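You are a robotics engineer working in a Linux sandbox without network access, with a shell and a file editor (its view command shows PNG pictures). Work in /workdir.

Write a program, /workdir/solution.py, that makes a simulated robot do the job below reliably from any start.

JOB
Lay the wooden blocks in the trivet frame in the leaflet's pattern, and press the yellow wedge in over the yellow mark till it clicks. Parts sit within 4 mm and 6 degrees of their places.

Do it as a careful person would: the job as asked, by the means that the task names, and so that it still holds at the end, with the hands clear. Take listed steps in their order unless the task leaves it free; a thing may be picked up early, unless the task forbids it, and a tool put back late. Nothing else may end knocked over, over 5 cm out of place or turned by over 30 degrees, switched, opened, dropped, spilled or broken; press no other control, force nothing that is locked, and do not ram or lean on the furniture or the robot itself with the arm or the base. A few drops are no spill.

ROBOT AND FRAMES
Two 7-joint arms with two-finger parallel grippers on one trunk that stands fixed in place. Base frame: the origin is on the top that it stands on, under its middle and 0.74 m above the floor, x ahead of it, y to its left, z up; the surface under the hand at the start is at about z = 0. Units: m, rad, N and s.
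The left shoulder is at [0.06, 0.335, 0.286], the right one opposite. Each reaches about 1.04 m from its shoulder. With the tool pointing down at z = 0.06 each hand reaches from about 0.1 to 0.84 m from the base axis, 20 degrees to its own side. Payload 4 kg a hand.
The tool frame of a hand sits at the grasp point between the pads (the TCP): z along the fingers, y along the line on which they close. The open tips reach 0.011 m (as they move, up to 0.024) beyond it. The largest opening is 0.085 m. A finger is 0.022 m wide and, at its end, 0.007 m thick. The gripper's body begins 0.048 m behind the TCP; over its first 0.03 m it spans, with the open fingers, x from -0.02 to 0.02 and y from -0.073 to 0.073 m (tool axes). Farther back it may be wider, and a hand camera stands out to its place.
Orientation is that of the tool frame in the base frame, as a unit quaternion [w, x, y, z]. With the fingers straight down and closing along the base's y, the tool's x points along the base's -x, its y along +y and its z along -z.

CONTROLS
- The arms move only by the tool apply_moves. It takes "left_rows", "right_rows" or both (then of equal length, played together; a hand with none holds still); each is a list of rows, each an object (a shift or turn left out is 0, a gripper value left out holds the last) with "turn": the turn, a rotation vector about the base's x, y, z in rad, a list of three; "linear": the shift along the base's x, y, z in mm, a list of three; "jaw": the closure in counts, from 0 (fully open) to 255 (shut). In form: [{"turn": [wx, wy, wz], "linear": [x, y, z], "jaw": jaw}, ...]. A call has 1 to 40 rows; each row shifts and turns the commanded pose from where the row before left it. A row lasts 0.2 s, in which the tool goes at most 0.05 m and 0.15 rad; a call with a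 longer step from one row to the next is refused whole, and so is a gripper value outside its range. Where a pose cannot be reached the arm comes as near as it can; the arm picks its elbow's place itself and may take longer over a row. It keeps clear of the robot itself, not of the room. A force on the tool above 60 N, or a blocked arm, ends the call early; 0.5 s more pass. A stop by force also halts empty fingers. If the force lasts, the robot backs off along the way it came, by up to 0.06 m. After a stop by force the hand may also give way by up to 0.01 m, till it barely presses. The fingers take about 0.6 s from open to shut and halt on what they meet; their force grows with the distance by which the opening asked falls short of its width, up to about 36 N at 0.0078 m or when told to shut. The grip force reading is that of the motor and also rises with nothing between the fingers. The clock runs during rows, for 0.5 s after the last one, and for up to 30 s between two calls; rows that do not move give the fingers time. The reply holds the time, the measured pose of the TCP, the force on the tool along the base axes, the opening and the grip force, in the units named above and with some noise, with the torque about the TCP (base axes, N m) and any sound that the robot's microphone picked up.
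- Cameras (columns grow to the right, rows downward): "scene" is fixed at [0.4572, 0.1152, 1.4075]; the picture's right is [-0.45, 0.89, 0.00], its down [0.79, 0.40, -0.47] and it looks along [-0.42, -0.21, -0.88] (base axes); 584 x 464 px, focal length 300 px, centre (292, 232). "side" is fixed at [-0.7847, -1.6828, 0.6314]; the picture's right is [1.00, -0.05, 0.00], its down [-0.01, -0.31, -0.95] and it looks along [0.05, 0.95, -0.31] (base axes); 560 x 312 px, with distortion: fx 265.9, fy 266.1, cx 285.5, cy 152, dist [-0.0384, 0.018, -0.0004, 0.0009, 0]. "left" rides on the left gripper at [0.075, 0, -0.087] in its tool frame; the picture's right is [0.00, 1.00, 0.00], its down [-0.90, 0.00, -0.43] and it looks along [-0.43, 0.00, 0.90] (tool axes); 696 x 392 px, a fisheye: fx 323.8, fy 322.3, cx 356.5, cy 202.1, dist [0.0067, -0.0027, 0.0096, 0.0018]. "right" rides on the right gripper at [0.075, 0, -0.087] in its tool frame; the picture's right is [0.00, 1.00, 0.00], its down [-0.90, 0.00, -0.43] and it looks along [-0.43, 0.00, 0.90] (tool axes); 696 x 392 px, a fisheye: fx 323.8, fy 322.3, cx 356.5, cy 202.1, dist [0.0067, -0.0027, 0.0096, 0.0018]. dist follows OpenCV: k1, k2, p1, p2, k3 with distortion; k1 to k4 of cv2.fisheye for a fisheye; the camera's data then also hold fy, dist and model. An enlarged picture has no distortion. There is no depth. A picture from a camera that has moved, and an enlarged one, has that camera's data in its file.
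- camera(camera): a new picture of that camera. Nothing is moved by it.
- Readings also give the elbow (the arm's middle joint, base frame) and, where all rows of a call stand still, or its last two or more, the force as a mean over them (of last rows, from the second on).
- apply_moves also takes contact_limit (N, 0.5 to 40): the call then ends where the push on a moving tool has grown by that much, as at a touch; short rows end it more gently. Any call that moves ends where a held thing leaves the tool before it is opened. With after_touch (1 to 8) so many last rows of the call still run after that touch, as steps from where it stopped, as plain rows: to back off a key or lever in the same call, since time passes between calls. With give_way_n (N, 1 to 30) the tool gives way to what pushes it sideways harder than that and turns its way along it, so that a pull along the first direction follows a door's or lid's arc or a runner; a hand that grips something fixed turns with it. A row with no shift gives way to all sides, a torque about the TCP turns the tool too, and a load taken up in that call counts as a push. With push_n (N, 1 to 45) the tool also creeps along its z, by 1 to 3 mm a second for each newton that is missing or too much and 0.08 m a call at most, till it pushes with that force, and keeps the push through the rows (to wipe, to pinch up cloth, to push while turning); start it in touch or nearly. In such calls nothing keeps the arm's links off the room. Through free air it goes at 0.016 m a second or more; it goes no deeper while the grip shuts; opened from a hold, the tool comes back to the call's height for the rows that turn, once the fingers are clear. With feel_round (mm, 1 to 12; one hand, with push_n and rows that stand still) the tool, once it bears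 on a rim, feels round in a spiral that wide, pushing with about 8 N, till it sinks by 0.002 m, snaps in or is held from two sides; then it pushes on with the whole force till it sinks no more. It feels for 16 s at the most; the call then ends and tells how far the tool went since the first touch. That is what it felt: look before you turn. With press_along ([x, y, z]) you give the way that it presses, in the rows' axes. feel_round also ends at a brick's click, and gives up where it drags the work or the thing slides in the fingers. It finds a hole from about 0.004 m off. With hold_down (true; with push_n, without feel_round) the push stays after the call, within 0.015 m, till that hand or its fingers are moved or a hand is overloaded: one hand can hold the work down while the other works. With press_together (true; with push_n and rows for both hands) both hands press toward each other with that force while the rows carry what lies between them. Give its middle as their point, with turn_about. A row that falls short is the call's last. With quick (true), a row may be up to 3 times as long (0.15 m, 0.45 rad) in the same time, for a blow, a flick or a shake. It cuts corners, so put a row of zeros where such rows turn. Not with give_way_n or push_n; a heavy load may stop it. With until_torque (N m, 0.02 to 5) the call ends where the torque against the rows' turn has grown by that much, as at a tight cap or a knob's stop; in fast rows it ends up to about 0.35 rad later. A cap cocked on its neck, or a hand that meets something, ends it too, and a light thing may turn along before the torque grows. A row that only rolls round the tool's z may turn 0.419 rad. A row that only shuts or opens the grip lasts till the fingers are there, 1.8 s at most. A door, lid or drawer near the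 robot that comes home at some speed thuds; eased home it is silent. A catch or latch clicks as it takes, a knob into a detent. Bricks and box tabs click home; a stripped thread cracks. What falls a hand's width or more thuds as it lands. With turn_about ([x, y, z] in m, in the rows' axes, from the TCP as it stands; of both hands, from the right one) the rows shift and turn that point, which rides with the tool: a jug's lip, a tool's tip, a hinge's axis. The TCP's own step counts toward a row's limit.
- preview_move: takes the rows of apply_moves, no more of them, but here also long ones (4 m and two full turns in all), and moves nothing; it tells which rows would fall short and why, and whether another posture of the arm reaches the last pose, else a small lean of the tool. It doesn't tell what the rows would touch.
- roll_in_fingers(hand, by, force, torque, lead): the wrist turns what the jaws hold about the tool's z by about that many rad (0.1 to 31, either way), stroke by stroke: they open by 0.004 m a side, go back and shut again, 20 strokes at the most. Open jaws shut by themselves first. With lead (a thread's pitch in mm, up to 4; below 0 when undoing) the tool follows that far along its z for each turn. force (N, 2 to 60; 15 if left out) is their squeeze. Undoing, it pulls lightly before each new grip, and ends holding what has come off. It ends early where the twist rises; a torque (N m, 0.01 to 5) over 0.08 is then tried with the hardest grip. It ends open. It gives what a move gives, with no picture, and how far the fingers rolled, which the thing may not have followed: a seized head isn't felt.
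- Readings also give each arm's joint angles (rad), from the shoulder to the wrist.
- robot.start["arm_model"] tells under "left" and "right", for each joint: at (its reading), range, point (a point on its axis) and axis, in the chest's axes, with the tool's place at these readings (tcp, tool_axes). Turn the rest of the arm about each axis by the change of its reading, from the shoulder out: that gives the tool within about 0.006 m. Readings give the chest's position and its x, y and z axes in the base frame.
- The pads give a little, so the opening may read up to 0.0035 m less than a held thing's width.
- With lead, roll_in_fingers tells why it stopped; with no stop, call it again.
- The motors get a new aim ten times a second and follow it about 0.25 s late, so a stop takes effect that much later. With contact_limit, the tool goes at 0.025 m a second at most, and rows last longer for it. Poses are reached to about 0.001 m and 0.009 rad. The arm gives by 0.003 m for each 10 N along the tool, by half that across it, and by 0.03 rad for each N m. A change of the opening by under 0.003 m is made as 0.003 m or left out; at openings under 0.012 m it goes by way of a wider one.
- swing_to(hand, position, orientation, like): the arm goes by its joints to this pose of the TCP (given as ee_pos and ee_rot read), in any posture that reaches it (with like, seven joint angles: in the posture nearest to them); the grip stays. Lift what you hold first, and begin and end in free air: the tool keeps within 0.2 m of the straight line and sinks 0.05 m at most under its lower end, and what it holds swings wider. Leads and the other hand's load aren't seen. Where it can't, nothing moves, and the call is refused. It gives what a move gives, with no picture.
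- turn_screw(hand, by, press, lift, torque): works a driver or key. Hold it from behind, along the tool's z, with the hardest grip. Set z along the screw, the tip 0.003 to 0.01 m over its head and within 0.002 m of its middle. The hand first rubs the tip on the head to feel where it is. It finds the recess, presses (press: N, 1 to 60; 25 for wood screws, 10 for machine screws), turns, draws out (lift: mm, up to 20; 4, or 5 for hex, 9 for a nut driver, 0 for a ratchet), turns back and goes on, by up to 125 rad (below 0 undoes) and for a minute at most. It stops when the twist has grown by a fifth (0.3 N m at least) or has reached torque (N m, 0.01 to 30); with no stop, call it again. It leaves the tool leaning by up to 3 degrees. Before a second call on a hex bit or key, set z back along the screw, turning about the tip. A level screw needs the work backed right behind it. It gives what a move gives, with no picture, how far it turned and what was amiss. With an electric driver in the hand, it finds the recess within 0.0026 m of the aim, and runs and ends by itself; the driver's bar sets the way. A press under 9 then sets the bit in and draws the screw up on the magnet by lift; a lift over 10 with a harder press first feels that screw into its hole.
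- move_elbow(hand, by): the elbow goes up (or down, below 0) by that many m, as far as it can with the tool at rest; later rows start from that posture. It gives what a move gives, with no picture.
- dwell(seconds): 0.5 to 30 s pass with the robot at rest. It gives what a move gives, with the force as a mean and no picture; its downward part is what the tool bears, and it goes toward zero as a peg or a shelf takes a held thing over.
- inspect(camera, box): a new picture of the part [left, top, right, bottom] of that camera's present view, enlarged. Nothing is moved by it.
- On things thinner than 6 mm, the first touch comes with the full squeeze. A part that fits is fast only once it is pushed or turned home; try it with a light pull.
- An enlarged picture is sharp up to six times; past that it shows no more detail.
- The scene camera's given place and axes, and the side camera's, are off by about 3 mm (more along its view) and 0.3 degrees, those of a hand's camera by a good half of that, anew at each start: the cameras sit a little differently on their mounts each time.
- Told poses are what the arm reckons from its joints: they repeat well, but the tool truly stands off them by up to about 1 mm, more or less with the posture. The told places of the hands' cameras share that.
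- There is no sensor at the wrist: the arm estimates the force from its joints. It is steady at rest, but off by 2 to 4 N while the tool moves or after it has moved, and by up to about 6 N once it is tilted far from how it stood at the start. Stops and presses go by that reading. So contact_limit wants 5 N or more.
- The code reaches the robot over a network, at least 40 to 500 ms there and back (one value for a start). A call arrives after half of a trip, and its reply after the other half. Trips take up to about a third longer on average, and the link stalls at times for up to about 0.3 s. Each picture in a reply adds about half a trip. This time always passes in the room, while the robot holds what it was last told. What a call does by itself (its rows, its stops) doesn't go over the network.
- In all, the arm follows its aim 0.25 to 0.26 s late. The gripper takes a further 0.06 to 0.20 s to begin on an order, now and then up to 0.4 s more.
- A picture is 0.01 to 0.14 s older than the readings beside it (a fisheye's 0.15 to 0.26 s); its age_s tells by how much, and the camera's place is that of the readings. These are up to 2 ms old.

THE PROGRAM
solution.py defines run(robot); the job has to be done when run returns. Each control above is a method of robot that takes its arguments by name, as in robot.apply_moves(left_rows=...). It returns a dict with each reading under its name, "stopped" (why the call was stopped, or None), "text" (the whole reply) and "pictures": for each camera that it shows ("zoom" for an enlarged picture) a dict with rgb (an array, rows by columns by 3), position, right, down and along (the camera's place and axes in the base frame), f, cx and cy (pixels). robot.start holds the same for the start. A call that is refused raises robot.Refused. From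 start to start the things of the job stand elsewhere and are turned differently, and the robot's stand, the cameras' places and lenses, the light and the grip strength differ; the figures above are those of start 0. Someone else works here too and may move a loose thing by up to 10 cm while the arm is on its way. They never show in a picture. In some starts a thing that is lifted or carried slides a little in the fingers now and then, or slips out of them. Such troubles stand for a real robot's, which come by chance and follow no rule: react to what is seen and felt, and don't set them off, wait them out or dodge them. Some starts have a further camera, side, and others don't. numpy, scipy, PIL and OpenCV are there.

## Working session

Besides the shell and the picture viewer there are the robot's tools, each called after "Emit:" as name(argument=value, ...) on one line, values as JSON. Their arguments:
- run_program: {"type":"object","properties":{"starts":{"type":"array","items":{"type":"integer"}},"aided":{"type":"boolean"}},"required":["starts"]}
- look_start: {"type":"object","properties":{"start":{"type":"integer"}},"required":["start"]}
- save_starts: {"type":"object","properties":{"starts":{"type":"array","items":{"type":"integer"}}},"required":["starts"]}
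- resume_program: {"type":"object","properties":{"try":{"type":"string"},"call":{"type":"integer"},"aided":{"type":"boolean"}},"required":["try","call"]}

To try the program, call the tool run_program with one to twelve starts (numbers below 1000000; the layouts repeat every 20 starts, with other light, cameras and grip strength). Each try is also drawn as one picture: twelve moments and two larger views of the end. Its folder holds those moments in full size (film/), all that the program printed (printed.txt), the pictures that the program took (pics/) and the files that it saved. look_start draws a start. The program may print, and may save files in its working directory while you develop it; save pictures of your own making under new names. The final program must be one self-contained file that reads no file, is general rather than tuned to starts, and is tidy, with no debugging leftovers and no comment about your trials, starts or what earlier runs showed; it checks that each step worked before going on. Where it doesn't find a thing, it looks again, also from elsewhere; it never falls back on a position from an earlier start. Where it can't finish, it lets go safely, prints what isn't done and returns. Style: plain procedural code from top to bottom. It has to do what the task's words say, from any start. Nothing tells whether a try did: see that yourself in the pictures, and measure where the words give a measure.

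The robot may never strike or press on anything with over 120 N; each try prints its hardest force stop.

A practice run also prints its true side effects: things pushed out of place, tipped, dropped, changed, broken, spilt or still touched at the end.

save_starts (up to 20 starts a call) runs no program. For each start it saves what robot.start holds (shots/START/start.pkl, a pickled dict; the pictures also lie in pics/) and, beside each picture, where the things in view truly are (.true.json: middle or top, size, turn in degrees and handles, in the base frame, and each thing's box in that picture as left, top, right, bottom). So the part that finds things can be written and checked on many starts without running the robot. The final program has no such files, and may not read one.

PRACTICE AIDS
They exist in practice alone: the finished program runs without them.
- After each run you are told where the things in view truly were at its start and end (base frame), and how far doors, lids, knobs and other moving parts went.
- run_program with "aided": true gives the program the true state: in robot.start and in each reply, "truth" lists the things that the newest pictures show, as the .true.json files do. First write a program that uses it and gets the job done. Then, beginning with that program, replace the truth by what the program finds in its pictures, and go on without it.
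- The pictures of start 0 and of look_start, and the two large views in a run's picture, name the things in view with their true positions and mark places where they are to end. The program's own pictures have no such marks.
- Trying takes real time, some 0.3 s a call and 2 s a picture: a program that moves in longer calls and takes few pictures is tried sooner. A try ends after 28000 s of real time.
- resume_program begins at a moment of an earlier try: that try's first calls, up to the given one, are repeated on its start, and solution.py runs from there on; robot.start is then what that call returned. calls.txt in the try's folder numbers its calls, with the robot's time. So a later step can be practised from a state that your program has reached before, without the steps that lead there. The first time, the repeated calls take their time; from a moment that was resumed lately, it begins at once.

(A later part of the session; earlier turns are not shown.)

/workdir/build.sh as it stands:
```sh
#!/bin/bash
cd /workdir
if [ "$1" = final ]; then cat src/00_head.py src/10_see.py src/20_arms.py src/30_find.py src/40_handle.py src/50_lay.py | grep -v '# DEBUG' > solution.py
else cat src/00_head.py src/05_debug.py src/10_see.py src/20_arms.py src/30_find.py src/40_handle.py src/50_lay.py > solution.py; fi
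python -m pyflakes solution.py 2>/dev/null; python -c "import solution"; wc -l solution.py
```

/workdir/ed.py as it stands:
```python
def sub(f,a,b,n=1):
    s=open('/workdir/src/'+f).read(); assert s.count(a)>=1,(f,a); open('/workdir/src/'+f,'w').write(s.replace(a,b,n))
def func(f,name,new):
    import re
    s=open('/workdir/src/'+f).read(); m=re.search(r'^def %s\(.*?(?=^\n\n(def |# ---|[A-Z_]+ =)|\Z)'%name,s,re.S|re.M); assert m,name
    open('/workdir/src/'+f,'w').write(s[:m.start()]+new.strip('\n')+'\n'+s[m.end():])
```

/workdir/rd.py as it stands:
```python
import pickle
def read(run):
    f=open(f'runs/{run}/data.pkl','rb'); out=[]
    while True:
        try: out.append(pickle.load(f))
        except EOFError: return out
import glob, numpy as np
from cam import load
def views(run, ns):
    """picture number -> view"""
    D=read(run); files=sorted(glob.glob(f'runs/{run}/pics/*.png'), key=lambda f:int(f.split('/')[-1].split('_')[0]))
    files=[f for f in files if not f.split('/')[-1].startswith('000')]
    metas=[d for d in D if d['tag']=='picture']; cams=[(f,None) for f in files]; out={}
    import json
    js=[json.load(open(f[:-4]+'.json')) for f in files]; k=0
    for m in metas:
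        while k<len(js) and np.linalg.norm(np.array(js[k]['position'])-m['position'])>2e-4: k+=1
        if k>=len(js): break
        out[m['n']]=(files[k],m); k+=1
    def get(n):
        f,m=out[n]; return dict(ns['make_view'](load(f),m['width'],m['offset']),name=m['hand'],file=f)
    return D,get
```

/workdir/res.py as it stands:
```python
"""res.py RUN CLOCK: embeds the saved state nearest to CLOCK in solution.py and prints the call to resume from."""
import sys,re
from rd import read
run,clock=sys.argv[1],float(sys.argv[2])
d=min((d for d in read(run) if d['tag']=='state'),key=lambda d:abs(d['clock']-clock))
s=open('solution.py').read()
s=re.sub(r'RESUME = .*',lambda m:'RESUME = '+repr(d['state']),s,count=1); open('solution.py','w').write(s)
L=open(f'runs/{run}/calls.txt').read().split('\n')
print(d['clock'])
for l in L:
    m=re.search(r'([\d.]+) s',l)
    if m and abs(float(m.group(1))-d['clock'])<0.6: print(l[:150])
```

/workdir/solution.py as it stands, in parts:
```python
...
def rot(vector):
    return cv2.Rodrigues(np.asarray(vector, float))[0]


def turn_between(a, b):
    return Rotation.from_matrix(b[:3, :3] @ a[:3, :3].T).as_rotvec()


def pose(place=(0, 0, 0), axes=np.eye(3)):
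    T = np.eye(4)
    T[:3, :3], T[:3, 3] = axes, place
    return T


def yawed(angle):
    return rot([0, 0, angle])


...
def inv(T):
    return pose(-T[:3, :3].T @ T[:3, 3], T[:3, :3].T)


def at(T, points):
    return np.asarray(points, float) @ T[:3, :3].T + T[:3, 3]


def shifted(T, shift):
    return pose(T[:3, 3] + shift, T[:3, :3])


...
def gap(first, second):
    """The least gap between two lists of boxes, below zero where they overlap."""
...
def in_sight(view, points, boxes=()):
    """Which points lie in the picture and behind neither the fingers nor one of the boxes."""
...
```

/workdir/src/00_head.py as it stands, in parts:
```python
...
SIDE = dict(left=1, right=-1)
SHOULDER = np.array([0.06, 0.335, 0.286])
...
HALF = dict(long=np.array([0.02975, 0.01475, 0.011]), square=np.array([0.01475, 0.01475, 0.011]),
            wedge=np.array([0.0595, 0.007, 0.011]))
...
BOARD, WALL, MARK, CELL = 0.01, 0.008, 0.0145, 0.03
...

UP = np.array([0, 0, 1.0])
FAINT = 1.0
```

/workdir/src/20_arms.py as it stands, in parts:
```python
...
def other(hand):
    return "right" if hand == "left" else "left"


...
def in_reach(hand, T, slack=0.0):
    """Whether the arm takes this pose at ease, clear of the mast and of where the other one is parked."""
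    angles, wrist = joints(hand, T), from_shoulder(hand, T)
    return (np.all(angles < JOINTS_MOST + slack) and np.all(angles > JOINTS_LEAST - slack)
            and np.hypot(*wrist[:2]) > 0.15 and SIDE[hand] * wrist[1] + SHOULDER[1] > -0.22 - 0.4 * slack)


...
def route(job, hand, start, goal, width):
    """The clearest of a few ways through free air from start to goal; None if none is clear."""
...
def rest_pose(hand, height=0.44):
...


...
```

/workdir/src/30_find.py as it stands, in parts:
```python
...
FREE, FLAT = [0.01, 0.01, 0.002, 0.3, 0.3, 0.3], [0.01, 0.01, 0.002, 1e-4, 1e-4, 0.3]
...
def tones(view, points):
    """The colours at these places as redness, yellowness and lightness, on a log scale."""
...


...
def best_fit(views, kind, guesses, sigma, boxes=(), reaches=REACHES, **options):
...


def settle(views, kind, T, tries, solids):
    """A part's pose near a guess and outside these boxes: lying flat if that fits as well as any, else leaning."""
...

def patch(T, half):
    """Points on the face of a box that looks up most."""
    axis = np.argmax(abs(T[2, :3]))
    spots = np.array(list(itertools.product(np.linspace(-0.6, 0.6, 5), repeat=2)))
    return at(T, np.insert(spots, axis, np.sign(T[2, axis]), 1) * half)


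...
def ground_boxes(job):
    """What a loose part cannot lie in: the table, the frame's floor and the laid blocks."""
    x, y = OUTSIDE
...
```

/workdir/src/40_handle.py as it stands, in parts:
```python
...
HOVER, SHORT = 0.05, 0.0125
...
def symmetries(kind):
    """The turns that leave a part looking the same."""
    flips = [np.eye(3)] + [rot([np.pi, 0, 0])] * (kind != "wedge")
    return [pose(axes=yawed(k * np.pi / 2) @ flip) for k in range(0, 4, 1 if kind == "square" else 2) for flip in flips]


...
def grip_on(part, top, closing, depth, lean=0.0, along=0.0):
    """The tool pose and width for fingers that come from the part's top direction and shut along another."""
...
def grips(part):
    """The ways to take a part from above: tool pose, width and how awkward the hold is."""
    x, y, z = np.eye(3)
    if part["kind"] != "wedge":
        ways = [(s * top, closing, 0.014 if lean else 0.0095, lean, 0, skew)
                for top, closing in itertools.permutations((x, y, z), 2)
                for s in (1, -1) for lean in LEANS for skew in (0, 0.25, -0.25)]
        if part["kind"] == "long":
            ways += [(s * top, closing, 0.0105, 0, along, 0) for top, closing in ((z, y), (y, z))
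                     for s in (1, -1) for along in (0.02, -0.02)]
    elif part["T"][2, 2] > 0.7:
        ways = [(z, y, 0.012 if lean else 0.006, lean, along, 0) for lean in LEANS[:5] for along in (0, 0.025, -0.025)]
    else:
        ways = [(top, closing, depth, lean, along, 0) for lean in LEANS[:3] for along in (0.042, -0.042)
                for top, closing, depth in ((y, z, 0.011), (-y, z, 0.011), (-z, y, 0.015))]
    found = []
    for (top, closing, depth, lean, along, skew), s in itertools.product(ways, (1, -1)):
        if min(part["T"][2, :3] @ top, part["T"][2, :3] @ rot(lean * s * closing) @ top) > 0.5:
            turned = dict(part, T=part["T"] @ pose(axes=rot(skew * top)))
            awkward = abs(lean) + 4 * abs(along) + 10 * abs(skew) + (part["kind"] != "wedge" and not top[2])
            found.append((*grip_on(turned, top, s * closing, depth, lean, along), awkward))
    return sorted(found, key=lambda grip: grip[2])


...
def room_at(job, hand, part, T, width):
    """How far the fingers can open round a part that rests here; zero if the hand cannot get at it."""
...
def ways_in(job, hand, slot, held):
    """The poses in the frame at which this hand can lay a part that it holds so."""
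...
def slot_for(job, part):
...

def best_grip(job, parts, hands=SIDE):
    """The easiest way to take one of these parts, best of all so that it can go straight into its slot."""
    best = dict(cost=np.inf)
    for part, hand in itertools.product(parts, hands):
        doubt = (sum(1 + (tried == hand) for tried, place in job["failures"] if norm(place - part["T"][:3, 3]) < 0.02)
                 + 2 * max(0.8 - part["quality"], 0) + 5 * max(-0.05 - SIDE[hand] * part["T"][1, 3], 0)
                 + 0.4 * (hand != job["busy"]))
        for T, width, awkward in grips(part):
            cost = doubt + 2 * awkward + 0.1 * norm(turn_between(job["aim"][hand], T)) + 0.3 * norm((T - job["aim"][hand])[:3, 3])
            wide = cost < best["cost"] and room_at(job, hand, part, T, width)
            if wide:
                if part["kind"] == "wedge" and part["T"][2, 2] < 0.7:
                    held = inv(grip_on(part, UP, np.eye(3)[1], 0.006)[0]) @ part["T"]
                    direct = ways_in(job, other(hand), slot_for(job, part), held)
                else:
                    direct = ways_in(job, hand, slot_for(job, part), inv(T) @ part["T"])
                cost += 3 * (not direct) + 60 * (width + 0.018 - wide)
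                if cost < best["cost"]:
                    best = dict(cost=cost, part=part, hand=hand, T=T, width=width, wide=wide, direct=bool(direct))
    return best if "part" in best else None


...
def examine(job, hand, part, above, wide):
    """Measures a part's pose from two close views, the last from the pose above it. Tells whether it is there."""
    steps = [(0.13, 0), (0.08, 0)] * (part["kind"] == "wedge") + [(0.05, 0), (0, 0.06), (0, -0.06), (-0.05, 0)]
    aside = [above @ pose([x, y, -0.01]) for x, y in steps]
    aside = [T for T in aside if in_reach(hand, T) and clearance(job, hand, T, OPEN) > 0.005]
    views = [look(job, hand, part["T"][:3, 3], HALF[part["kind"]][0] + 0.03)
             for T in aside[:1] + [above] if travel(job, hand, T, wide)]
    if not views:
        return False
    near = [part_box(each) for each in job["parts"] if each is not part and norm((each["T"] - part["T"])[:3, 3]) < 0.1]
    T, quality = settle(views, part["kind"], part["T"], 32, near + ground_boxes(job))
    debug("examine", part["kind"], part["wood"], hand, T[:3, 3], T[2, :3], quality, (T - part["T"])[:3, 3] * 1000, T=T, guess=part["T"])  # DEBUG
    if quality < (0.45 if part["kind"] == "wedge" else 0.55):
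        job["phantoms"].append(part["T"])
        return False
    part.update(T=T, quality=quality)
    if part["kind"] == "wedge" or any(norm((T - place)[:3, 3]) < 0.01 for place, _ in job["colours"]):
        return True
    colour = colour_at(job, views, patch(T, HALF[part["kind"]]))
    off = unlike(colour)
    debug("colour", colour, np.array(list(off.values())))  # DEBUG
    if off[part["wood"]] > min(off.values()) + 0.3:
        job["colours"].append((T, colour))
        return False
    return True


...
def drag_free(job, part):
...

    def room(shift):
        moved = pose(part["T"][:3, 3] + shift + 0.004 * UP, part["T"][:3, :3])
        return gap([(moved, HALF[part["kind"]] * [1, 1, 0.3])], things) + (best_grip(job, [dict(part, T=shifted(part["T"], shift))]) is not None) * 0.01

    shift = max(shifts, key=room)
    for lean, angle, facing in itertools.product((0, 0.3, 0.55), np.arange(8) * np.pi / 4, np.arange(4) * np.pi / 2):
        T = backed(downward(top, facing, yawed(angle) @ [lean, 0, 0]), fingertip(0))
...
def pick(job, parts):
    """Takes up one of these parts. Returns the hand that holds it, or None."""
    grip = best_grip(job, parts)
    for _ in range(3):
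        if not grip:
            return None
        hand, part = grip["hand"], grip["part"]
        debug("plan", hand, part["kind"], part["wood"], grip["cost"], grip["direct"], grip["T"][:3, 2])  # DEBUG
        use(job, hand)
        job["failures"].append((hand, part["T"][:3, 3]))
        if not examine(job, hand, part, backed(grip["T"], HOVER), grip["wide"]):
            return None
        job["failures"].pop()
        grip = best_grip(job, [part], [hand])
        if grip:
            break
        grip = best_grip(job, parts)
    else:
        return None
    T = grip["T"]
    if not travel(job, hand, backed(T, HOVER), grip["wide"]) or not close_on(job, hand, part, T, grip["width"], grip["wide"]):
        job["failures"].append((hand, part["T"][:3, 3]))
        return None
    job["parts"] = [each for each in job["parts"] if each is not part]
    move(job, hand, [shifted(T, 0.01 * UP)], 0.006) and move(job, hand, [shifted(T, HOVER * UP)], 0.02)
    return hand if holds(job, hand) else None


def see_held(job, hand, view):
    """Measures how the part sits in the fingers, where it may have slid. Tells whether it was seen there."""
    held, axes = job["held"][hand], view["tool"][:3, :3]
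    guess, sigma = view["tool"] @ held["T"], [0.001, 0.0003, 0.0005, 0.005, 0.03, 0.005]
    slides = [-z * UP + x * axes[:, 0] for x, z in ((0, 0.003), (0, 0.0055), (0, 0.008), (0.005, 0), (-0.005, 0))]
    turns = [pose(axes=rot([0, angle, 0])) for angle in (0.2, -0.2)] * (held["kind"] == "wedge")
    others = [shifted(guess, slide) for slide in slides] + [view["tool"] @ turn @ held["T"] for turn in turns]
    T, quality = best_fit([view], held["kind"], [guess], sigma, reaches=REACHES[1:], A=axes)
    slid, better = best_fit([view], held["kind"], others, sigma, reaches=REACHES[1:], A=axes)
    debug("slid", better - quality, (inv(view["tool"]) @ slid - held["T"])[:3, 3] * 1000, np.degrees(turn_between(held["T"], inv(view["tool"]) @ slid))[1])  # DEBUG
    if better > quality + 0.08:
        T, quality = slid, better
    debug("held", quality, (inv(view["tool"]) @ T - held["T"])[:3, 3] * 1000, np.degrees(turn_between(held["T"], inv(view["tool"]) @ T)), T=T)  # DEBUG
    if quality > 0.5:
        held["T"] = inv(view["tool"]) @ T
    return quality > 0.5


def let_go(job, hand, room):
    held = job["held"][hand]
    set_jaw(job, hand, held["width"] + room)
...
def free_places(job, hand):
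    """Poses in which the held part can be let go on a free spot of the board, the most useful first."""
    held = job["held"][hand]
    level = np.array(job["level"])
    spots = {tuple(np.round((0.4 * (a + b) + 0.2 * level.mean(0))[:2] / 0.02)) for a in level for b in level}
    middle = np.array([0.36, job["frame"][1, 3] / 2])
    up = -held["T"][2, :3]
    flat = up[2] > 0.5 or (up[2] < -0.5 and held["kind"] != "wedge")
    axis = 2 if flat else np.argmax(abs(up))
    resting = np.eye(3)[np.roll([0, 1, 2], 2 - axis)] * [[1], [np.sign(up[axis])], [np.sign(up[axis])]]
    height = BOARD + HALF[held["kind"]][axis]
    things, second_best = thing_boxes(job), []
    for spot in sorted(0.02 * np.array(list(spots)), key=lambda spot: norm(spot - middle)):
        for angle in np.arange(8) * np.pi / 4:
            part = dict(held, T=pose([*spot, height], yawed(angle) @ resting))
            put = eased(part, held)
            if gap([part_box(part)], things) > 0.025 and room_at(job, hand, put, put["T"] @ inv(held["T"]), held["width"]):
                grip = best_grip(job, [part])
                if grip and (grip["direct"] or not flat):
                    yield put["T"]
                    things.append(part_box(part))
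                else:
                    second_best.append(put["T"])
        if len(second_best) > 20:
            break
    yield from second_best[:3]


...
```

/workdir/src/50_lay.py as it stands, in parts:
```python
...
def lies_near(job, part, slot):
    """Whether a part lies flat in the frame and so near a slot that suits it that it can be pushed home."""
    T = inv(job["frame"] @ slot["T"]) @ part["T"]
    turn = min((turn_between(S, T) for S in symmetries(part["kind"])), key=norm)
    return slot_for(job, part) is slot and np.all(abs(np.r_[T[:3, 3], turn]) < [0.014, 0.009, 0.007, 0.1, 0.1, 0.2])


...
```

View /tmp/a.png

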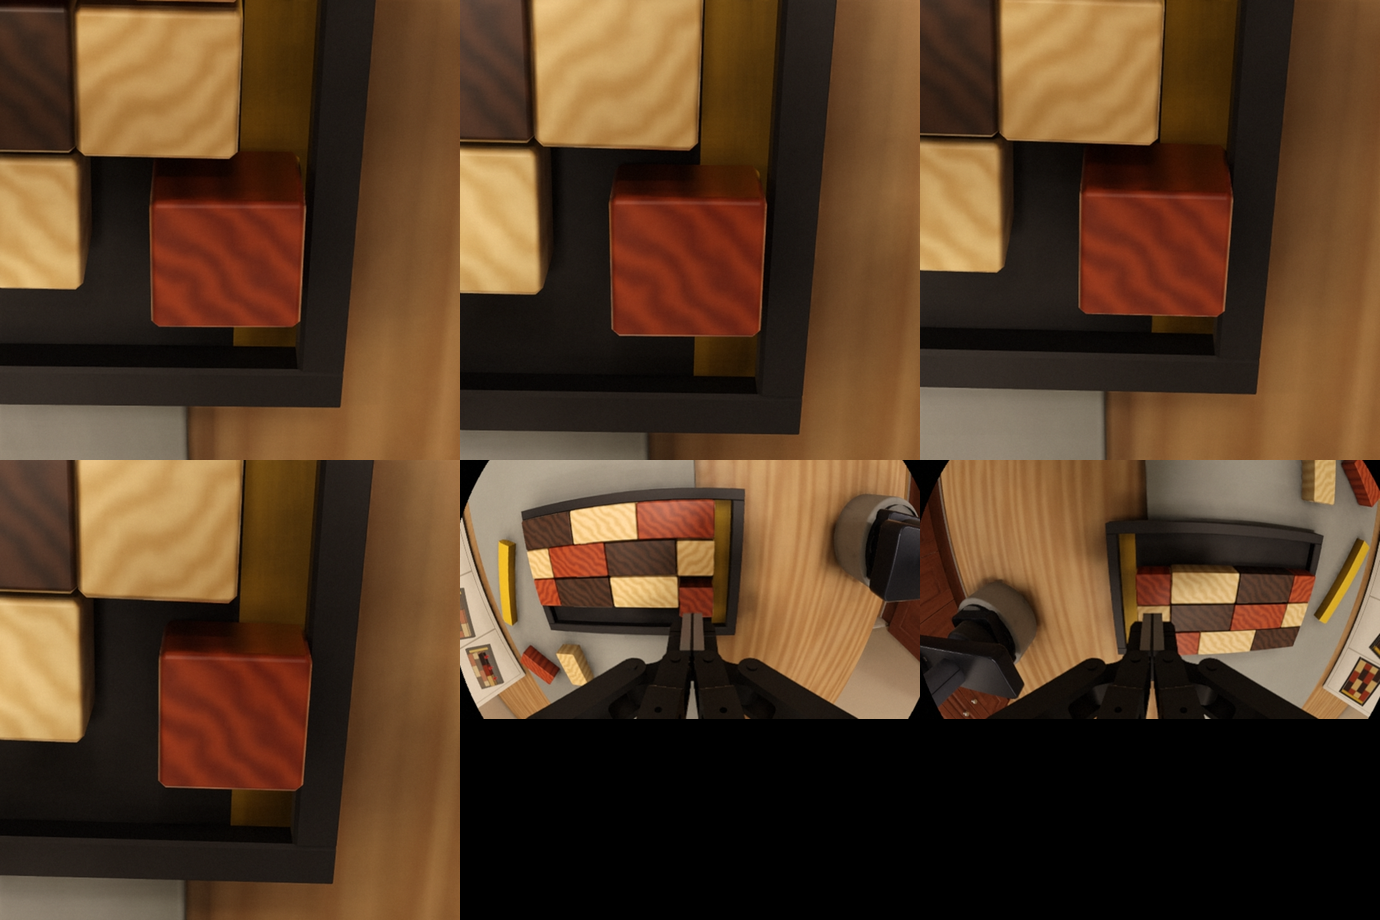

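```bash
cd /workdir; cp -r src src_bak_018; cat ed.py; python - <<'E'
from ed import *
sub('20_arms.py','''SIDE[hand] * wrist[1] + SHOULDER[1] > -0.22 - 0.4 * slack)''','''SIDE[hand] * wrist[1] + SHOULDER[1] > -0.29 - 0.1 * slack)''')
sub('40_handle.py','''        ways = [(s * top, closing, 0.014 if lean else 0.0095, lean, 0, skew)
''','''        ways = [(s * top, closing, top @ HALF[part["kind"]] + 0.003 if lean else 0.0095, lean, 0, skew)
''')
sub('40_handle.py','''5 * max(-0.05 - SIDE[hand] * part["T"][1, 3], 0)''','''250 * max(-SIDE[hand] * part["T"][1, 3], 0) ** 3''')
func('40_handle.py','best_grip','''def regrips(job, hand, part, T):
    """How often a part that is taken with this tool pose has to be put down again before it can be laid."""
    slot = slot_for(job, part)
    if part["kind"] == "wedge" and part["T"][2, 2] < 0.7:
        return 0 if ways_in(job, other(hand), slot, inv(grip_on(part, UP, np.eye(3)[1], 0.006)[0]) @ part["T"]) else 1
    if abs(T[:3, 2] @ part["T"][:3, 2]) < 0.5:
        return 2
    return 0 if ways_in(job, hand, slot, inv(T) @ part["T"]) else 1


def best_grip(job, parts, hands=SIDE):
    """The easiest way to take one of these parts, best of all so that it can go straight into its slot."""
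    best = dict(cost=np.inf)
    for part, hand in itertools.product(parts, hands):
        place, here = part["T"][:3, 3], job["aim"][hand]
        doubt = (sum(1 + (tried == hand) for tried, spot in job["failures"] if norm(spot - place) < 0.02)
                 + 2 * max(0.8 - part["quality"], 0) + 250 * max(-SIDE[hand] * place[1], 0) ** 3 + 0.4 * (hand != job["busy"]))
        for T, width, awkward in grips(part):
            cost = doubt + 2 * awkward + 0.1 * norm(turn_between(here, T)) + 0.3 * norm((T - here)[:3, 3])
            wide = cost < best["cost"] and room_at(job, hand, part, T, width)
            if wide:
                detours = regrips(job, hand, part, T)
                cost += 3.5 * detours + 60 * (width + 0.018 - wide)
                if cost < best["cost"]:
                    best = dict(cost=cost, part=part, hand=hand, T=T, width=width, wide=wide, detours=detours)
    return best if "part" in best else None
''')
sub('40_handle.py','grip["cost"], grip["direct"],','grip["cost"], grip["detours"],')
sub('40_handle.py','''                if grip and (grip["direct"] or not flat):''','''                if grip and grip["detours"] <= (0 if flat else 1):''')
sub('40_handle.py','''    def room(shift):
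        moved = pose(part["T"][:3, 3] + shift + 0.004 * UP, part["T"][:3, :3])
        return gap([(moved, HALF[part["kind"]] * [1, 1, 0.3])], things) + (best_grip(job, [dict(part, T=shifted(part["T"], shift))]) is not None) * 0.01

    shift = max(shifts, key=room)
''','''    def merit(shift):
        room = gap([(shifted(part["T"], s * shift + 0.003 * UP), HALF[part["kind"]] - 0.002) for s in (0.5, 1)], things)
        return room > 0 and best_grip(job, [dict(part, T=shifted(part["T"], shift))]) is not None, room

    shift = max(shifts, key=merit)
''')
sub('50_lay.py','< [0.014, 0.009, 0.007, 0.1, 0.1, 0.2])','< [0.025, 0.009, 0.007, 0.1, 0.1, 0.2])')
sub('30_find.py','''def patch(T, half):''','''def taper_up(view, T):
    """Whether the wedge that seems upright at this pose shows the shaded slopes of its underside."""
    strips = at(T, [[(x, y, 0.01) for x in np.linspace(-0.05, 0.05, 21)] for y in (0, -0.0054, 0.0054)])
    light = tones(view, strips)[:, in_sight(view, strips).all(0), 2]
    return light.size > 0 and np.median(light[1:] - light[0], 1).max() < -0.13


def patch(T, half):''')
sub('40_handle.py','''    T, quality = settle(views, part["kind"], part["T"], 32, near + ground_boxes(job))
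''','''    T, quality = settle(views, part["kind"], part["T"], 32, near + ground_boxes(job))
    if part["kind"] == "wedge" and T[2, 2] > 0.9 and taper_up(views[-1], T):
        T, quality = best_fit(views, "wedge", [T @ OVER], FLAT)
''')
sub('40_handle.py','''    if quality > 0.5:
        held["T"] = inv(view["tool"]) @ T
    return quality > 0.5
''','''    if quality > 0.5:
        held["T"] = inv(view["tool"]) @ T
    if held["kind"] == "wedge" and T[2, 2] > 0.9 and taper_up(view, T):
        held["T"] = held["T"] @ OVER
        return False
    return quality > 0.5
''')
sub('00_head.py','''UP = np.array([0, 0, 1.0])
''','''UP = np.array([0, 0, 1.0])
OVER = np.diag([1.0, -1, -1, 1])
''')
sub('40_handle.py','''    flips = [np.eye(3)] + [rot([np.pi, 0, 0])] * (kind != "wedge")
    return [pose(axes=yawed(k * np.pi / 2) @ flip) for k in''','''    flips = [np.eye(4)] + [OVER] * (kind != "wedge")
    return [pose(axes=yawed(k * np.pi / 2)) @ flip for k in''')
E
./build.sh; python t25.py | grep -- "--"; cat > t30.py <<'E'
from solution import *
from rd import *
import zlib,pickle,time
np.set_printoptions(precision=2,suppress=True,linewidth=150)
def state(run,clock):
    D=read(run); return pickle.loads(zlib.decompress(min((d for d in D if d['tag']=='state'),key=lambda d:abs(d['clock']-clock))['state']))
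def chain(job,p,n=4):
    for i in range(n):
        t=time.time(); g=best_grip(job,[p])
        print('  ',p['kind'],p['T'][:3,3],p['T'][2,:3],g and (g['hand'],round(g['cost'],2),g['T'][:3,2],g['width'],g['detours']),'%.1f s'%(time.time()-t))
        if not g or not g['detours']: return
        h=g['hand']
        job=dict(job,held={h:dict(p,T=inv(g['T'])@p['T'],width=g['width']),other(h):None},parts=[q for q in job['parts'] if q is not p],aim={h:shifted(g['T'],HOVER*UP),other(h):rest_pose(other(h))},busy=h)
        t=time.time(); P=next(free_places(job,h),None)
        if P is None: print('   no place'); return
        above=shifted(P,HOVER*UP)@inv(job['held'][h]['T'])
        print('      put',P[:3,3],P[2,:3],'tool',above[:3,2],route(job,h,job['aim'][h],above,g['width']) is not None,'%.1f s'%(time.time()-t))
        k=np.argmax(abs(P[2,:3])); ax=np.cross(P[:3,k]*np.sign(P[2,k]),UP); s=norm(ax)
        p=dict(p,T=pose([*P[:2,3],BOARD+HALF[p['kind']][k]],rot(ax/(s+1e-9)*np.arcsin(s))@P[:3,:3]))
        job=dict(job,parts=job['parts']+[p],held=dict.fromkeys(SIDE),aim={h:above,other(h):rest_pose(other(h))})
if __name__=='__main__':
  for run,clock in (('018_start43',1175),('018_start43',1217),('018_start59',1284),('018_start59',1400),('018_start53',829),('018_start53',1000),('018_start56',1100),('018_start42',50)):
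    job=state(run,clock); print(run,clock)
    for p in job['parts']:
        if abs(p['T'][2,2])<.9 and p['kind']!='wedge' or (run=='018_start42' and p['wood']=='walnut'): chain(job,p)
  job=state('018_start43',1217)
  for kind,R in (('long',rot([0,np.pi/2,0])),('long',rot([np.pi/2,0,0]))):
    for yaw in (0,.8,1.6):
        p=dict([q for q in job['parts'] if q['kind']==kind][0],T=pose([.42,-.05,.01+abs(R[2])@HALF[kind]],yawed(yaw)@R))
        print(kind,yaw); chain(dict(job,parts=[p]),p)
E
python t30.py
```

```text
def sub(f,a,b,n=1):
    s=open('/workdir/src/'+f).read(); assert s.count(a)>=1,(f,a); open('/workdir/src/'+f,'w').write(s.replace(a,b,n))
def func(f,name,new):
    import re
    s=open('/workdir/src/'+f).read(); m=re.search(r'^def %s\(.*?(?=^\n\n(def |# ---|[A-Z_]+ =)|\Z)'%name,s,re.S|re.M); assert m,name
    open('/workdir/src/'+f,'w').write(s[:m.start()]+new.strip('\n')+'\n'+s[m.end():])
1525 solution.py
018_start43 1175
   square [0.42 0.12 0.03] [-1.    0.03  0.02] ('right', np.float64(7.69), array([ 0.66,  0.02, -0.75]), np.float64(0.0295), 1) 1.2 s
      put [0.42 0.12 0.02] [-0.27  0.   -0.96] tool [ 0.56  0.   -0.83] True 0.4 s
   square [0.42 0.12 0.02] [-0.  0. -1.] ('right', np.float64(0.6), array([-0., -0., -1.]), np.float64(0.0295), 0) 0.1 s
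018_start43 1217
   square [0.42 0.12 0.02] [-0.01  1.    0.  ] ('right', np.float64(7.67), array([ 0.65, -0.01, -0.76]), np.float64(0.0295), 1) 0.7 s
      put [0.42 0.12 0.02] [-0.    0.27 -0.96] tool [ 0.    0.56 -0.83] True 0.2 s
   square [0.42 0.12 0.02] [-0.  0. -1.] ('right', np.float64(0.66), array([-0., -0., -1.]), np.float64(0.0295), 0) 0.1 s
018_start59 1284
018_start59 1400
   long [0.42 0.04 0.02] [ 0.  1. -0.] ('right', np.float64(7.78), array([ 0.64,  0.  , -0.77]), np.float64(0.0595), 1) 0.8 s
      put [0.42 0.04 0.02] [-0.    0.27 -0.96] tool [ 0.    0.56 -0.83] True 0.2 s
   long [0.42 0.04 0.02] [-0.  0. -1.] ('right', np.float64(0.22), array([-0., -0., -1.]), np.float64(0.0595), 0) 0.1 s
018_start53 829
018_start53 1000
   long [0.36 0.06 0.02] [ 0.  1. -0.] ('left', np.float64(7.01), array([-0.65,  0.  , -0.76]), np.float64(0.0595), 1) 0.4 s
      put [0.36 0.06 0.02] [0.   0.27 0.96] tool [ 0.4   0.4  -0.83] True 0.2 s
   long [0.36 0.06 0.02] [0. 0. 1.] ('left', np.float64(0.1), array([-0., -0., -1.]), np.float64(0.0595), 0) 0.1 s
018_start56 1100
   long [ 0.38 -0.    0.03] [-0.03 -0.45  0.89] ('right', np.float64(4.46), array([ 0.17, -0.01, -0.99]), np.float64(0.0595), 1) 0.3 s
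      put [ 0.44 -0.12  0.02] [0. 0. 1.] tool [ 0.    0.3  -0.96] True 0.2 s
   long [ 0.44 -0.12  0.02] [0. 0. 1.] ('right', np.float64(0.24), array([ 0.,  0., -1.]), np.float64(0.0595), 0) 0.1 s
   square [ 0.44 -0.04  0.03] [-0.  1.  0.] ('right', np.float64(7.06), array([-0.  , -0.64, -0.77]), np.float64(0.0295), 1) 0.3 s
      put [ 0.4  -0.1   0.02] [-0.    0.27  0.96] tool [ 0.   -0.56 -0.83] True 0.2 s
   square [ 0.4  -0.1   0.02] [-0.  0.  1.] ('right', np.float64(0.15), array([-0.,  0., -1.]), np.float64(0.0295), 0) 0.1 s
018_start42 50
   long [ 0.21 -0.37  0.02] [0. 0. 1.] ('right', np.float64(5.29), array([-0.07,  0.47, -0.88]), np.float64(0.0295), 1) 0.1 s
      put [ 0.36 -0.1   0.02] [0. 0. 1.] tool [ 0.    0.48 -0.88] True 0.2 s
   long [ 0.36 -0.1   0.02] [0. 0. 1.] ('left', np.float64(0.98), array([ 0.,  0., -1.]), np.float64(0.0595), 0) 0.2 s
   long [ 0.48 -0.09  0.02] [ 0. -0.  1.] ('left', np.float64(0.85), array([ 0.,  0., -1.]), np.float64(0.0595), 0) 0.1 s
   square [0.26 0.31 0.02] [-0.96  0.16 -0.22] ('left', np.float64(7.69), array([-0.11,  0.46, -0.88]), np.float64(0.0295), 1) 0.2 s
      put [ 0.36 -0.1   0.02] [-0.27 -0.   -0.96] tool [ 0.56 -0.   -0.83] True 0.1 s
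   square [ 0.36 -0.1   0.02] [-0. -0. -1.] ('left', np.float64(0.54), array([-0.,  0., -1.]), np.float64(0.0295), 0) 0.1 s
   long [ 0.34 -0.46  0.02] [ 0. -0.  1.] ('right', np.float64(4.01), array([ 0.,  0., -1.]), np.float64(0.0295), 1) 0.2 s
      put [ 0.36 -0.1   0.02] [0. 0. 1.] tool [ 0. -0. -1.] True 0.2 s
   long [ 0.36 -0.1   0.02] [0. 0. 1.] ('left', np.float64(0.98), array([ 0.,  0., -1.]), np.float64(0.0595), 0) 0.2 s
   long [0.14 0.17 0.01] [-0.  0.  1.] ('left', np.float64(4.68), array([-0.03,  0.29, -0.96]), np.float64(0.0295), 1) 0.2 s
      put [ 0.36 -0.1   0.02] [0. 0. 1.] tool [ 0.    0.3  -0.96] True 0.1 s
   long [ 0.36 -0.1   0.02] [0. 0. 1.] ('left', np.float64(0.43), array([ 0.,  0., -1.]), np.float64(0.0595), 0) 0.1 s
long 0
   long [ 0.42 -0.05  0.04] [-1.  0.  0.] ('left', np.float64(7.66), array([ 0.64,  0.  , -0.76]), np.float64(0.0295), 1) 0.4 s
      put [0.4  0.06 0.03] [-0.27 -0.   -0.96] tool [ 0.    0.56 -0.83] True 0.1 s
   long [0.4  0.06 0.02] [-0.  0. -1.] ('left', np.float64(0.18), array([-0., -0., -1.]), np.float64(0.0595), 0) 0.1 s
long 0.8
   long [ 0.42 -0.05  0.04] [-1.  0.  0.] ('left', np.float64(7.59), array([-0.45, -0.46, -0.76]), np.float64(0.0295), 1) 0.4 s
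      put [0.4  0.06 0.03] [-0.27  0.    0.96] tool [ 0.    0.56 -0.83] True 0.1 s
   long [0.4  0.06 0.02] [-0.  0.  1.] ('left', np.float64(0.18), array([-0., -0., -1.]), np.float64(0.0595), 0) 0.1 s
long 1.6
   long [ 0.42 -0.05  0.04] [-1.  0.  0.] ('right', np.float64(7.02), array([ 0.02, -0.64, -0.76]), np.float64(0.0295), 1) 0.3 s
      put [0.4  0.06 0.03] [-0.27 -0.    0.96] tool [ 0.    0.56 -0.83] True 0.1 s
   long [0.4  0.06 0.02] [-0. -0.  1.] ('right', np.float64(0.24), array([-0., -0., -1.]), np.float64(0.0595), 0) 0.1 s
long 0
   long [ 0.42 -0.05  0.02] [0. 1. 0.] ('right', np.float64(7.02), array([ 0.  , -0.64, -0.76]), np.float64(0.0595), 1) 0.4 s
      put [0.4  0.06 0.02] [ 0.    0.27 -0.96] tool [-0.56  0.   -0.83] True 0.1 s
   long [0.4  0.06 0.02] [ 0.  0. -1.] ('right', np.float64(0.13), array([ 0., -0., -1.]), np.float64(0.0595), 0) 0.1 s
long 0.8
   long [ 0.42 -0.05  0.02] [0. 1. 0.] ('right', np.float64(7.06), array([-0.46,  0.45, -0.76]), np.float64(0.0595), 1) 0.7 s
      put [0.4  0.06 0.02] [-0.    0.27  0.96] tool [ 0.56 -0.   -0.83] True 0.1 s
   long [0.4  0.06 0.02] [-0.  0.  1.] ('right', np.float64(0.13), array([-0.,  0., -1.]), np.float64(0.0595), 0) 0.1 s
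long 1.6
   long [ 0.42 -0.05  0.02] [0. 1. 0.] ('left', np.float64(7.66), array([ 0.64,  0.02, -0.76]), np.float64(0.0595), 1) 0.4 s
      put [0.4  0.   0.02] [ 0.    0.27 -0.96] tool [-0.56  0.   -0.83] True 0.1 s
   long [0.4  0.   0.02] [ 0.  0. -1.] ('left', np.float64(0.08), array([ 0., -0., -1.]), np.float64(0.0595), 0) 0.1 s
```

```bash
cd /workdir; ./build.sh; python res.py 018_start40 1193.7; python -m pyflakes solution.py 2>&1 | head
```

```text
1525 solution.py
1193.7
602 1193.7 s apply_moves
603 1194.0 s camera
python3.13: No module named pyflakes
```

Emit:
resume_program(try="018_start40", call=603)

```text
start 40: the program ran to its end; ended at 1975 s after 329 calls; force stops 0; side effects: none; picture: runs/019_start40/film.png
truly, at the start (base frame, m): trivet frame middle [0.267, -0.024, 0.017], turned -7.0 degrees; long walnut block middle [0.252, -0.417, 0.021], turned -150.0 degrees; long maple block middle [0.356, -0.156, 0.021], turned -95.0 degrees; long cherry block middle [0.453, -0.32, 0.021], turned -66.0 degrees; square maple block middle [0.217, 0.33, 0.021], turned 62.0 degrees; long cherry block middle [0.344, 0.323, 0.021], turned 168.0 degrees; long walnut block middle [0.339, -0.239, 0.021], turned 48.0 degrees; square maple block middle [0.264, -0.247, 0.021], turned -163.0 degrees; square cherry block middle [0.286, 0.148, 0.021], turned -165.0 degrees; long walnut block middle [0.136, 0.24, 0.011], turned -13.0 degrees; long maple block middle [0.387, -0.397, 0.021], turned -28.0 degrees; square cherry block middle [0.3, 0.26, 0.021], turned -94.0 degrees; long maple block middle [0.489, 0.063, 0.021], turned 96.0 degrees; long cherry block middle [0.424, 0.028, 0.021], turned -111.0 degrees; long walnut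 block middle [0.172, -0.303, 0.017], turned 16.0 degrees; locking wedge middle [0.43, -0.097, 0.017], turned 30.0 degrees
truly, at the end (base frame, m): trivet frame middle [0.267, -0.024, 0.017], turned -7.0 degrees; long walnut block middle [0.291, -0.011, 0.028], turned 173.0 degrees; long maple block middle [0.265, 0.022, 0.028], turned -7.0 degrees; long cherry block middle [0.231, -0.004, 0.027], turned -7.0 degrees; square maple block middle [0.335, -0.016, 0.029], turned -7.0 degrees; long cherry block middle [0.254, -0.067, 0.028], turned 173.0 degrees; long walnut block middle [0.205, 0.029, 0.027], turned -7.0 degrees; square maple block middle [0.187, 0.002, 0.027], turned 173.0 degrees; square cherry block middle [0.332, -0.047, 0.029], turned 173.0 degrees; long walnut block middle [0.313, -0.075, 0.029], turned 173.0 degrees; long maple block middle [0.287, -0.041, 0.028], turned -7.0 degrees; square cherry block middle [0.183, -0.028, 0.027], turned -97.0 degrees; long maple block middle [0.194, -0.06, 0.027], turned 173.0 degrees; long cherry block middle [0.324, 0.015, 0.029], turned 173.0 degrees; long walnut block middle [0.228, -0.033, 0.027], turned -7.0 degrees; locking wedge middle [0.366, -0.048, 0.034], turned 179.0 degrees
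Not finished: the yellow wedge could not be put in its place. Still to be laid: yellow wedge.
filled 14 pictures 113
```

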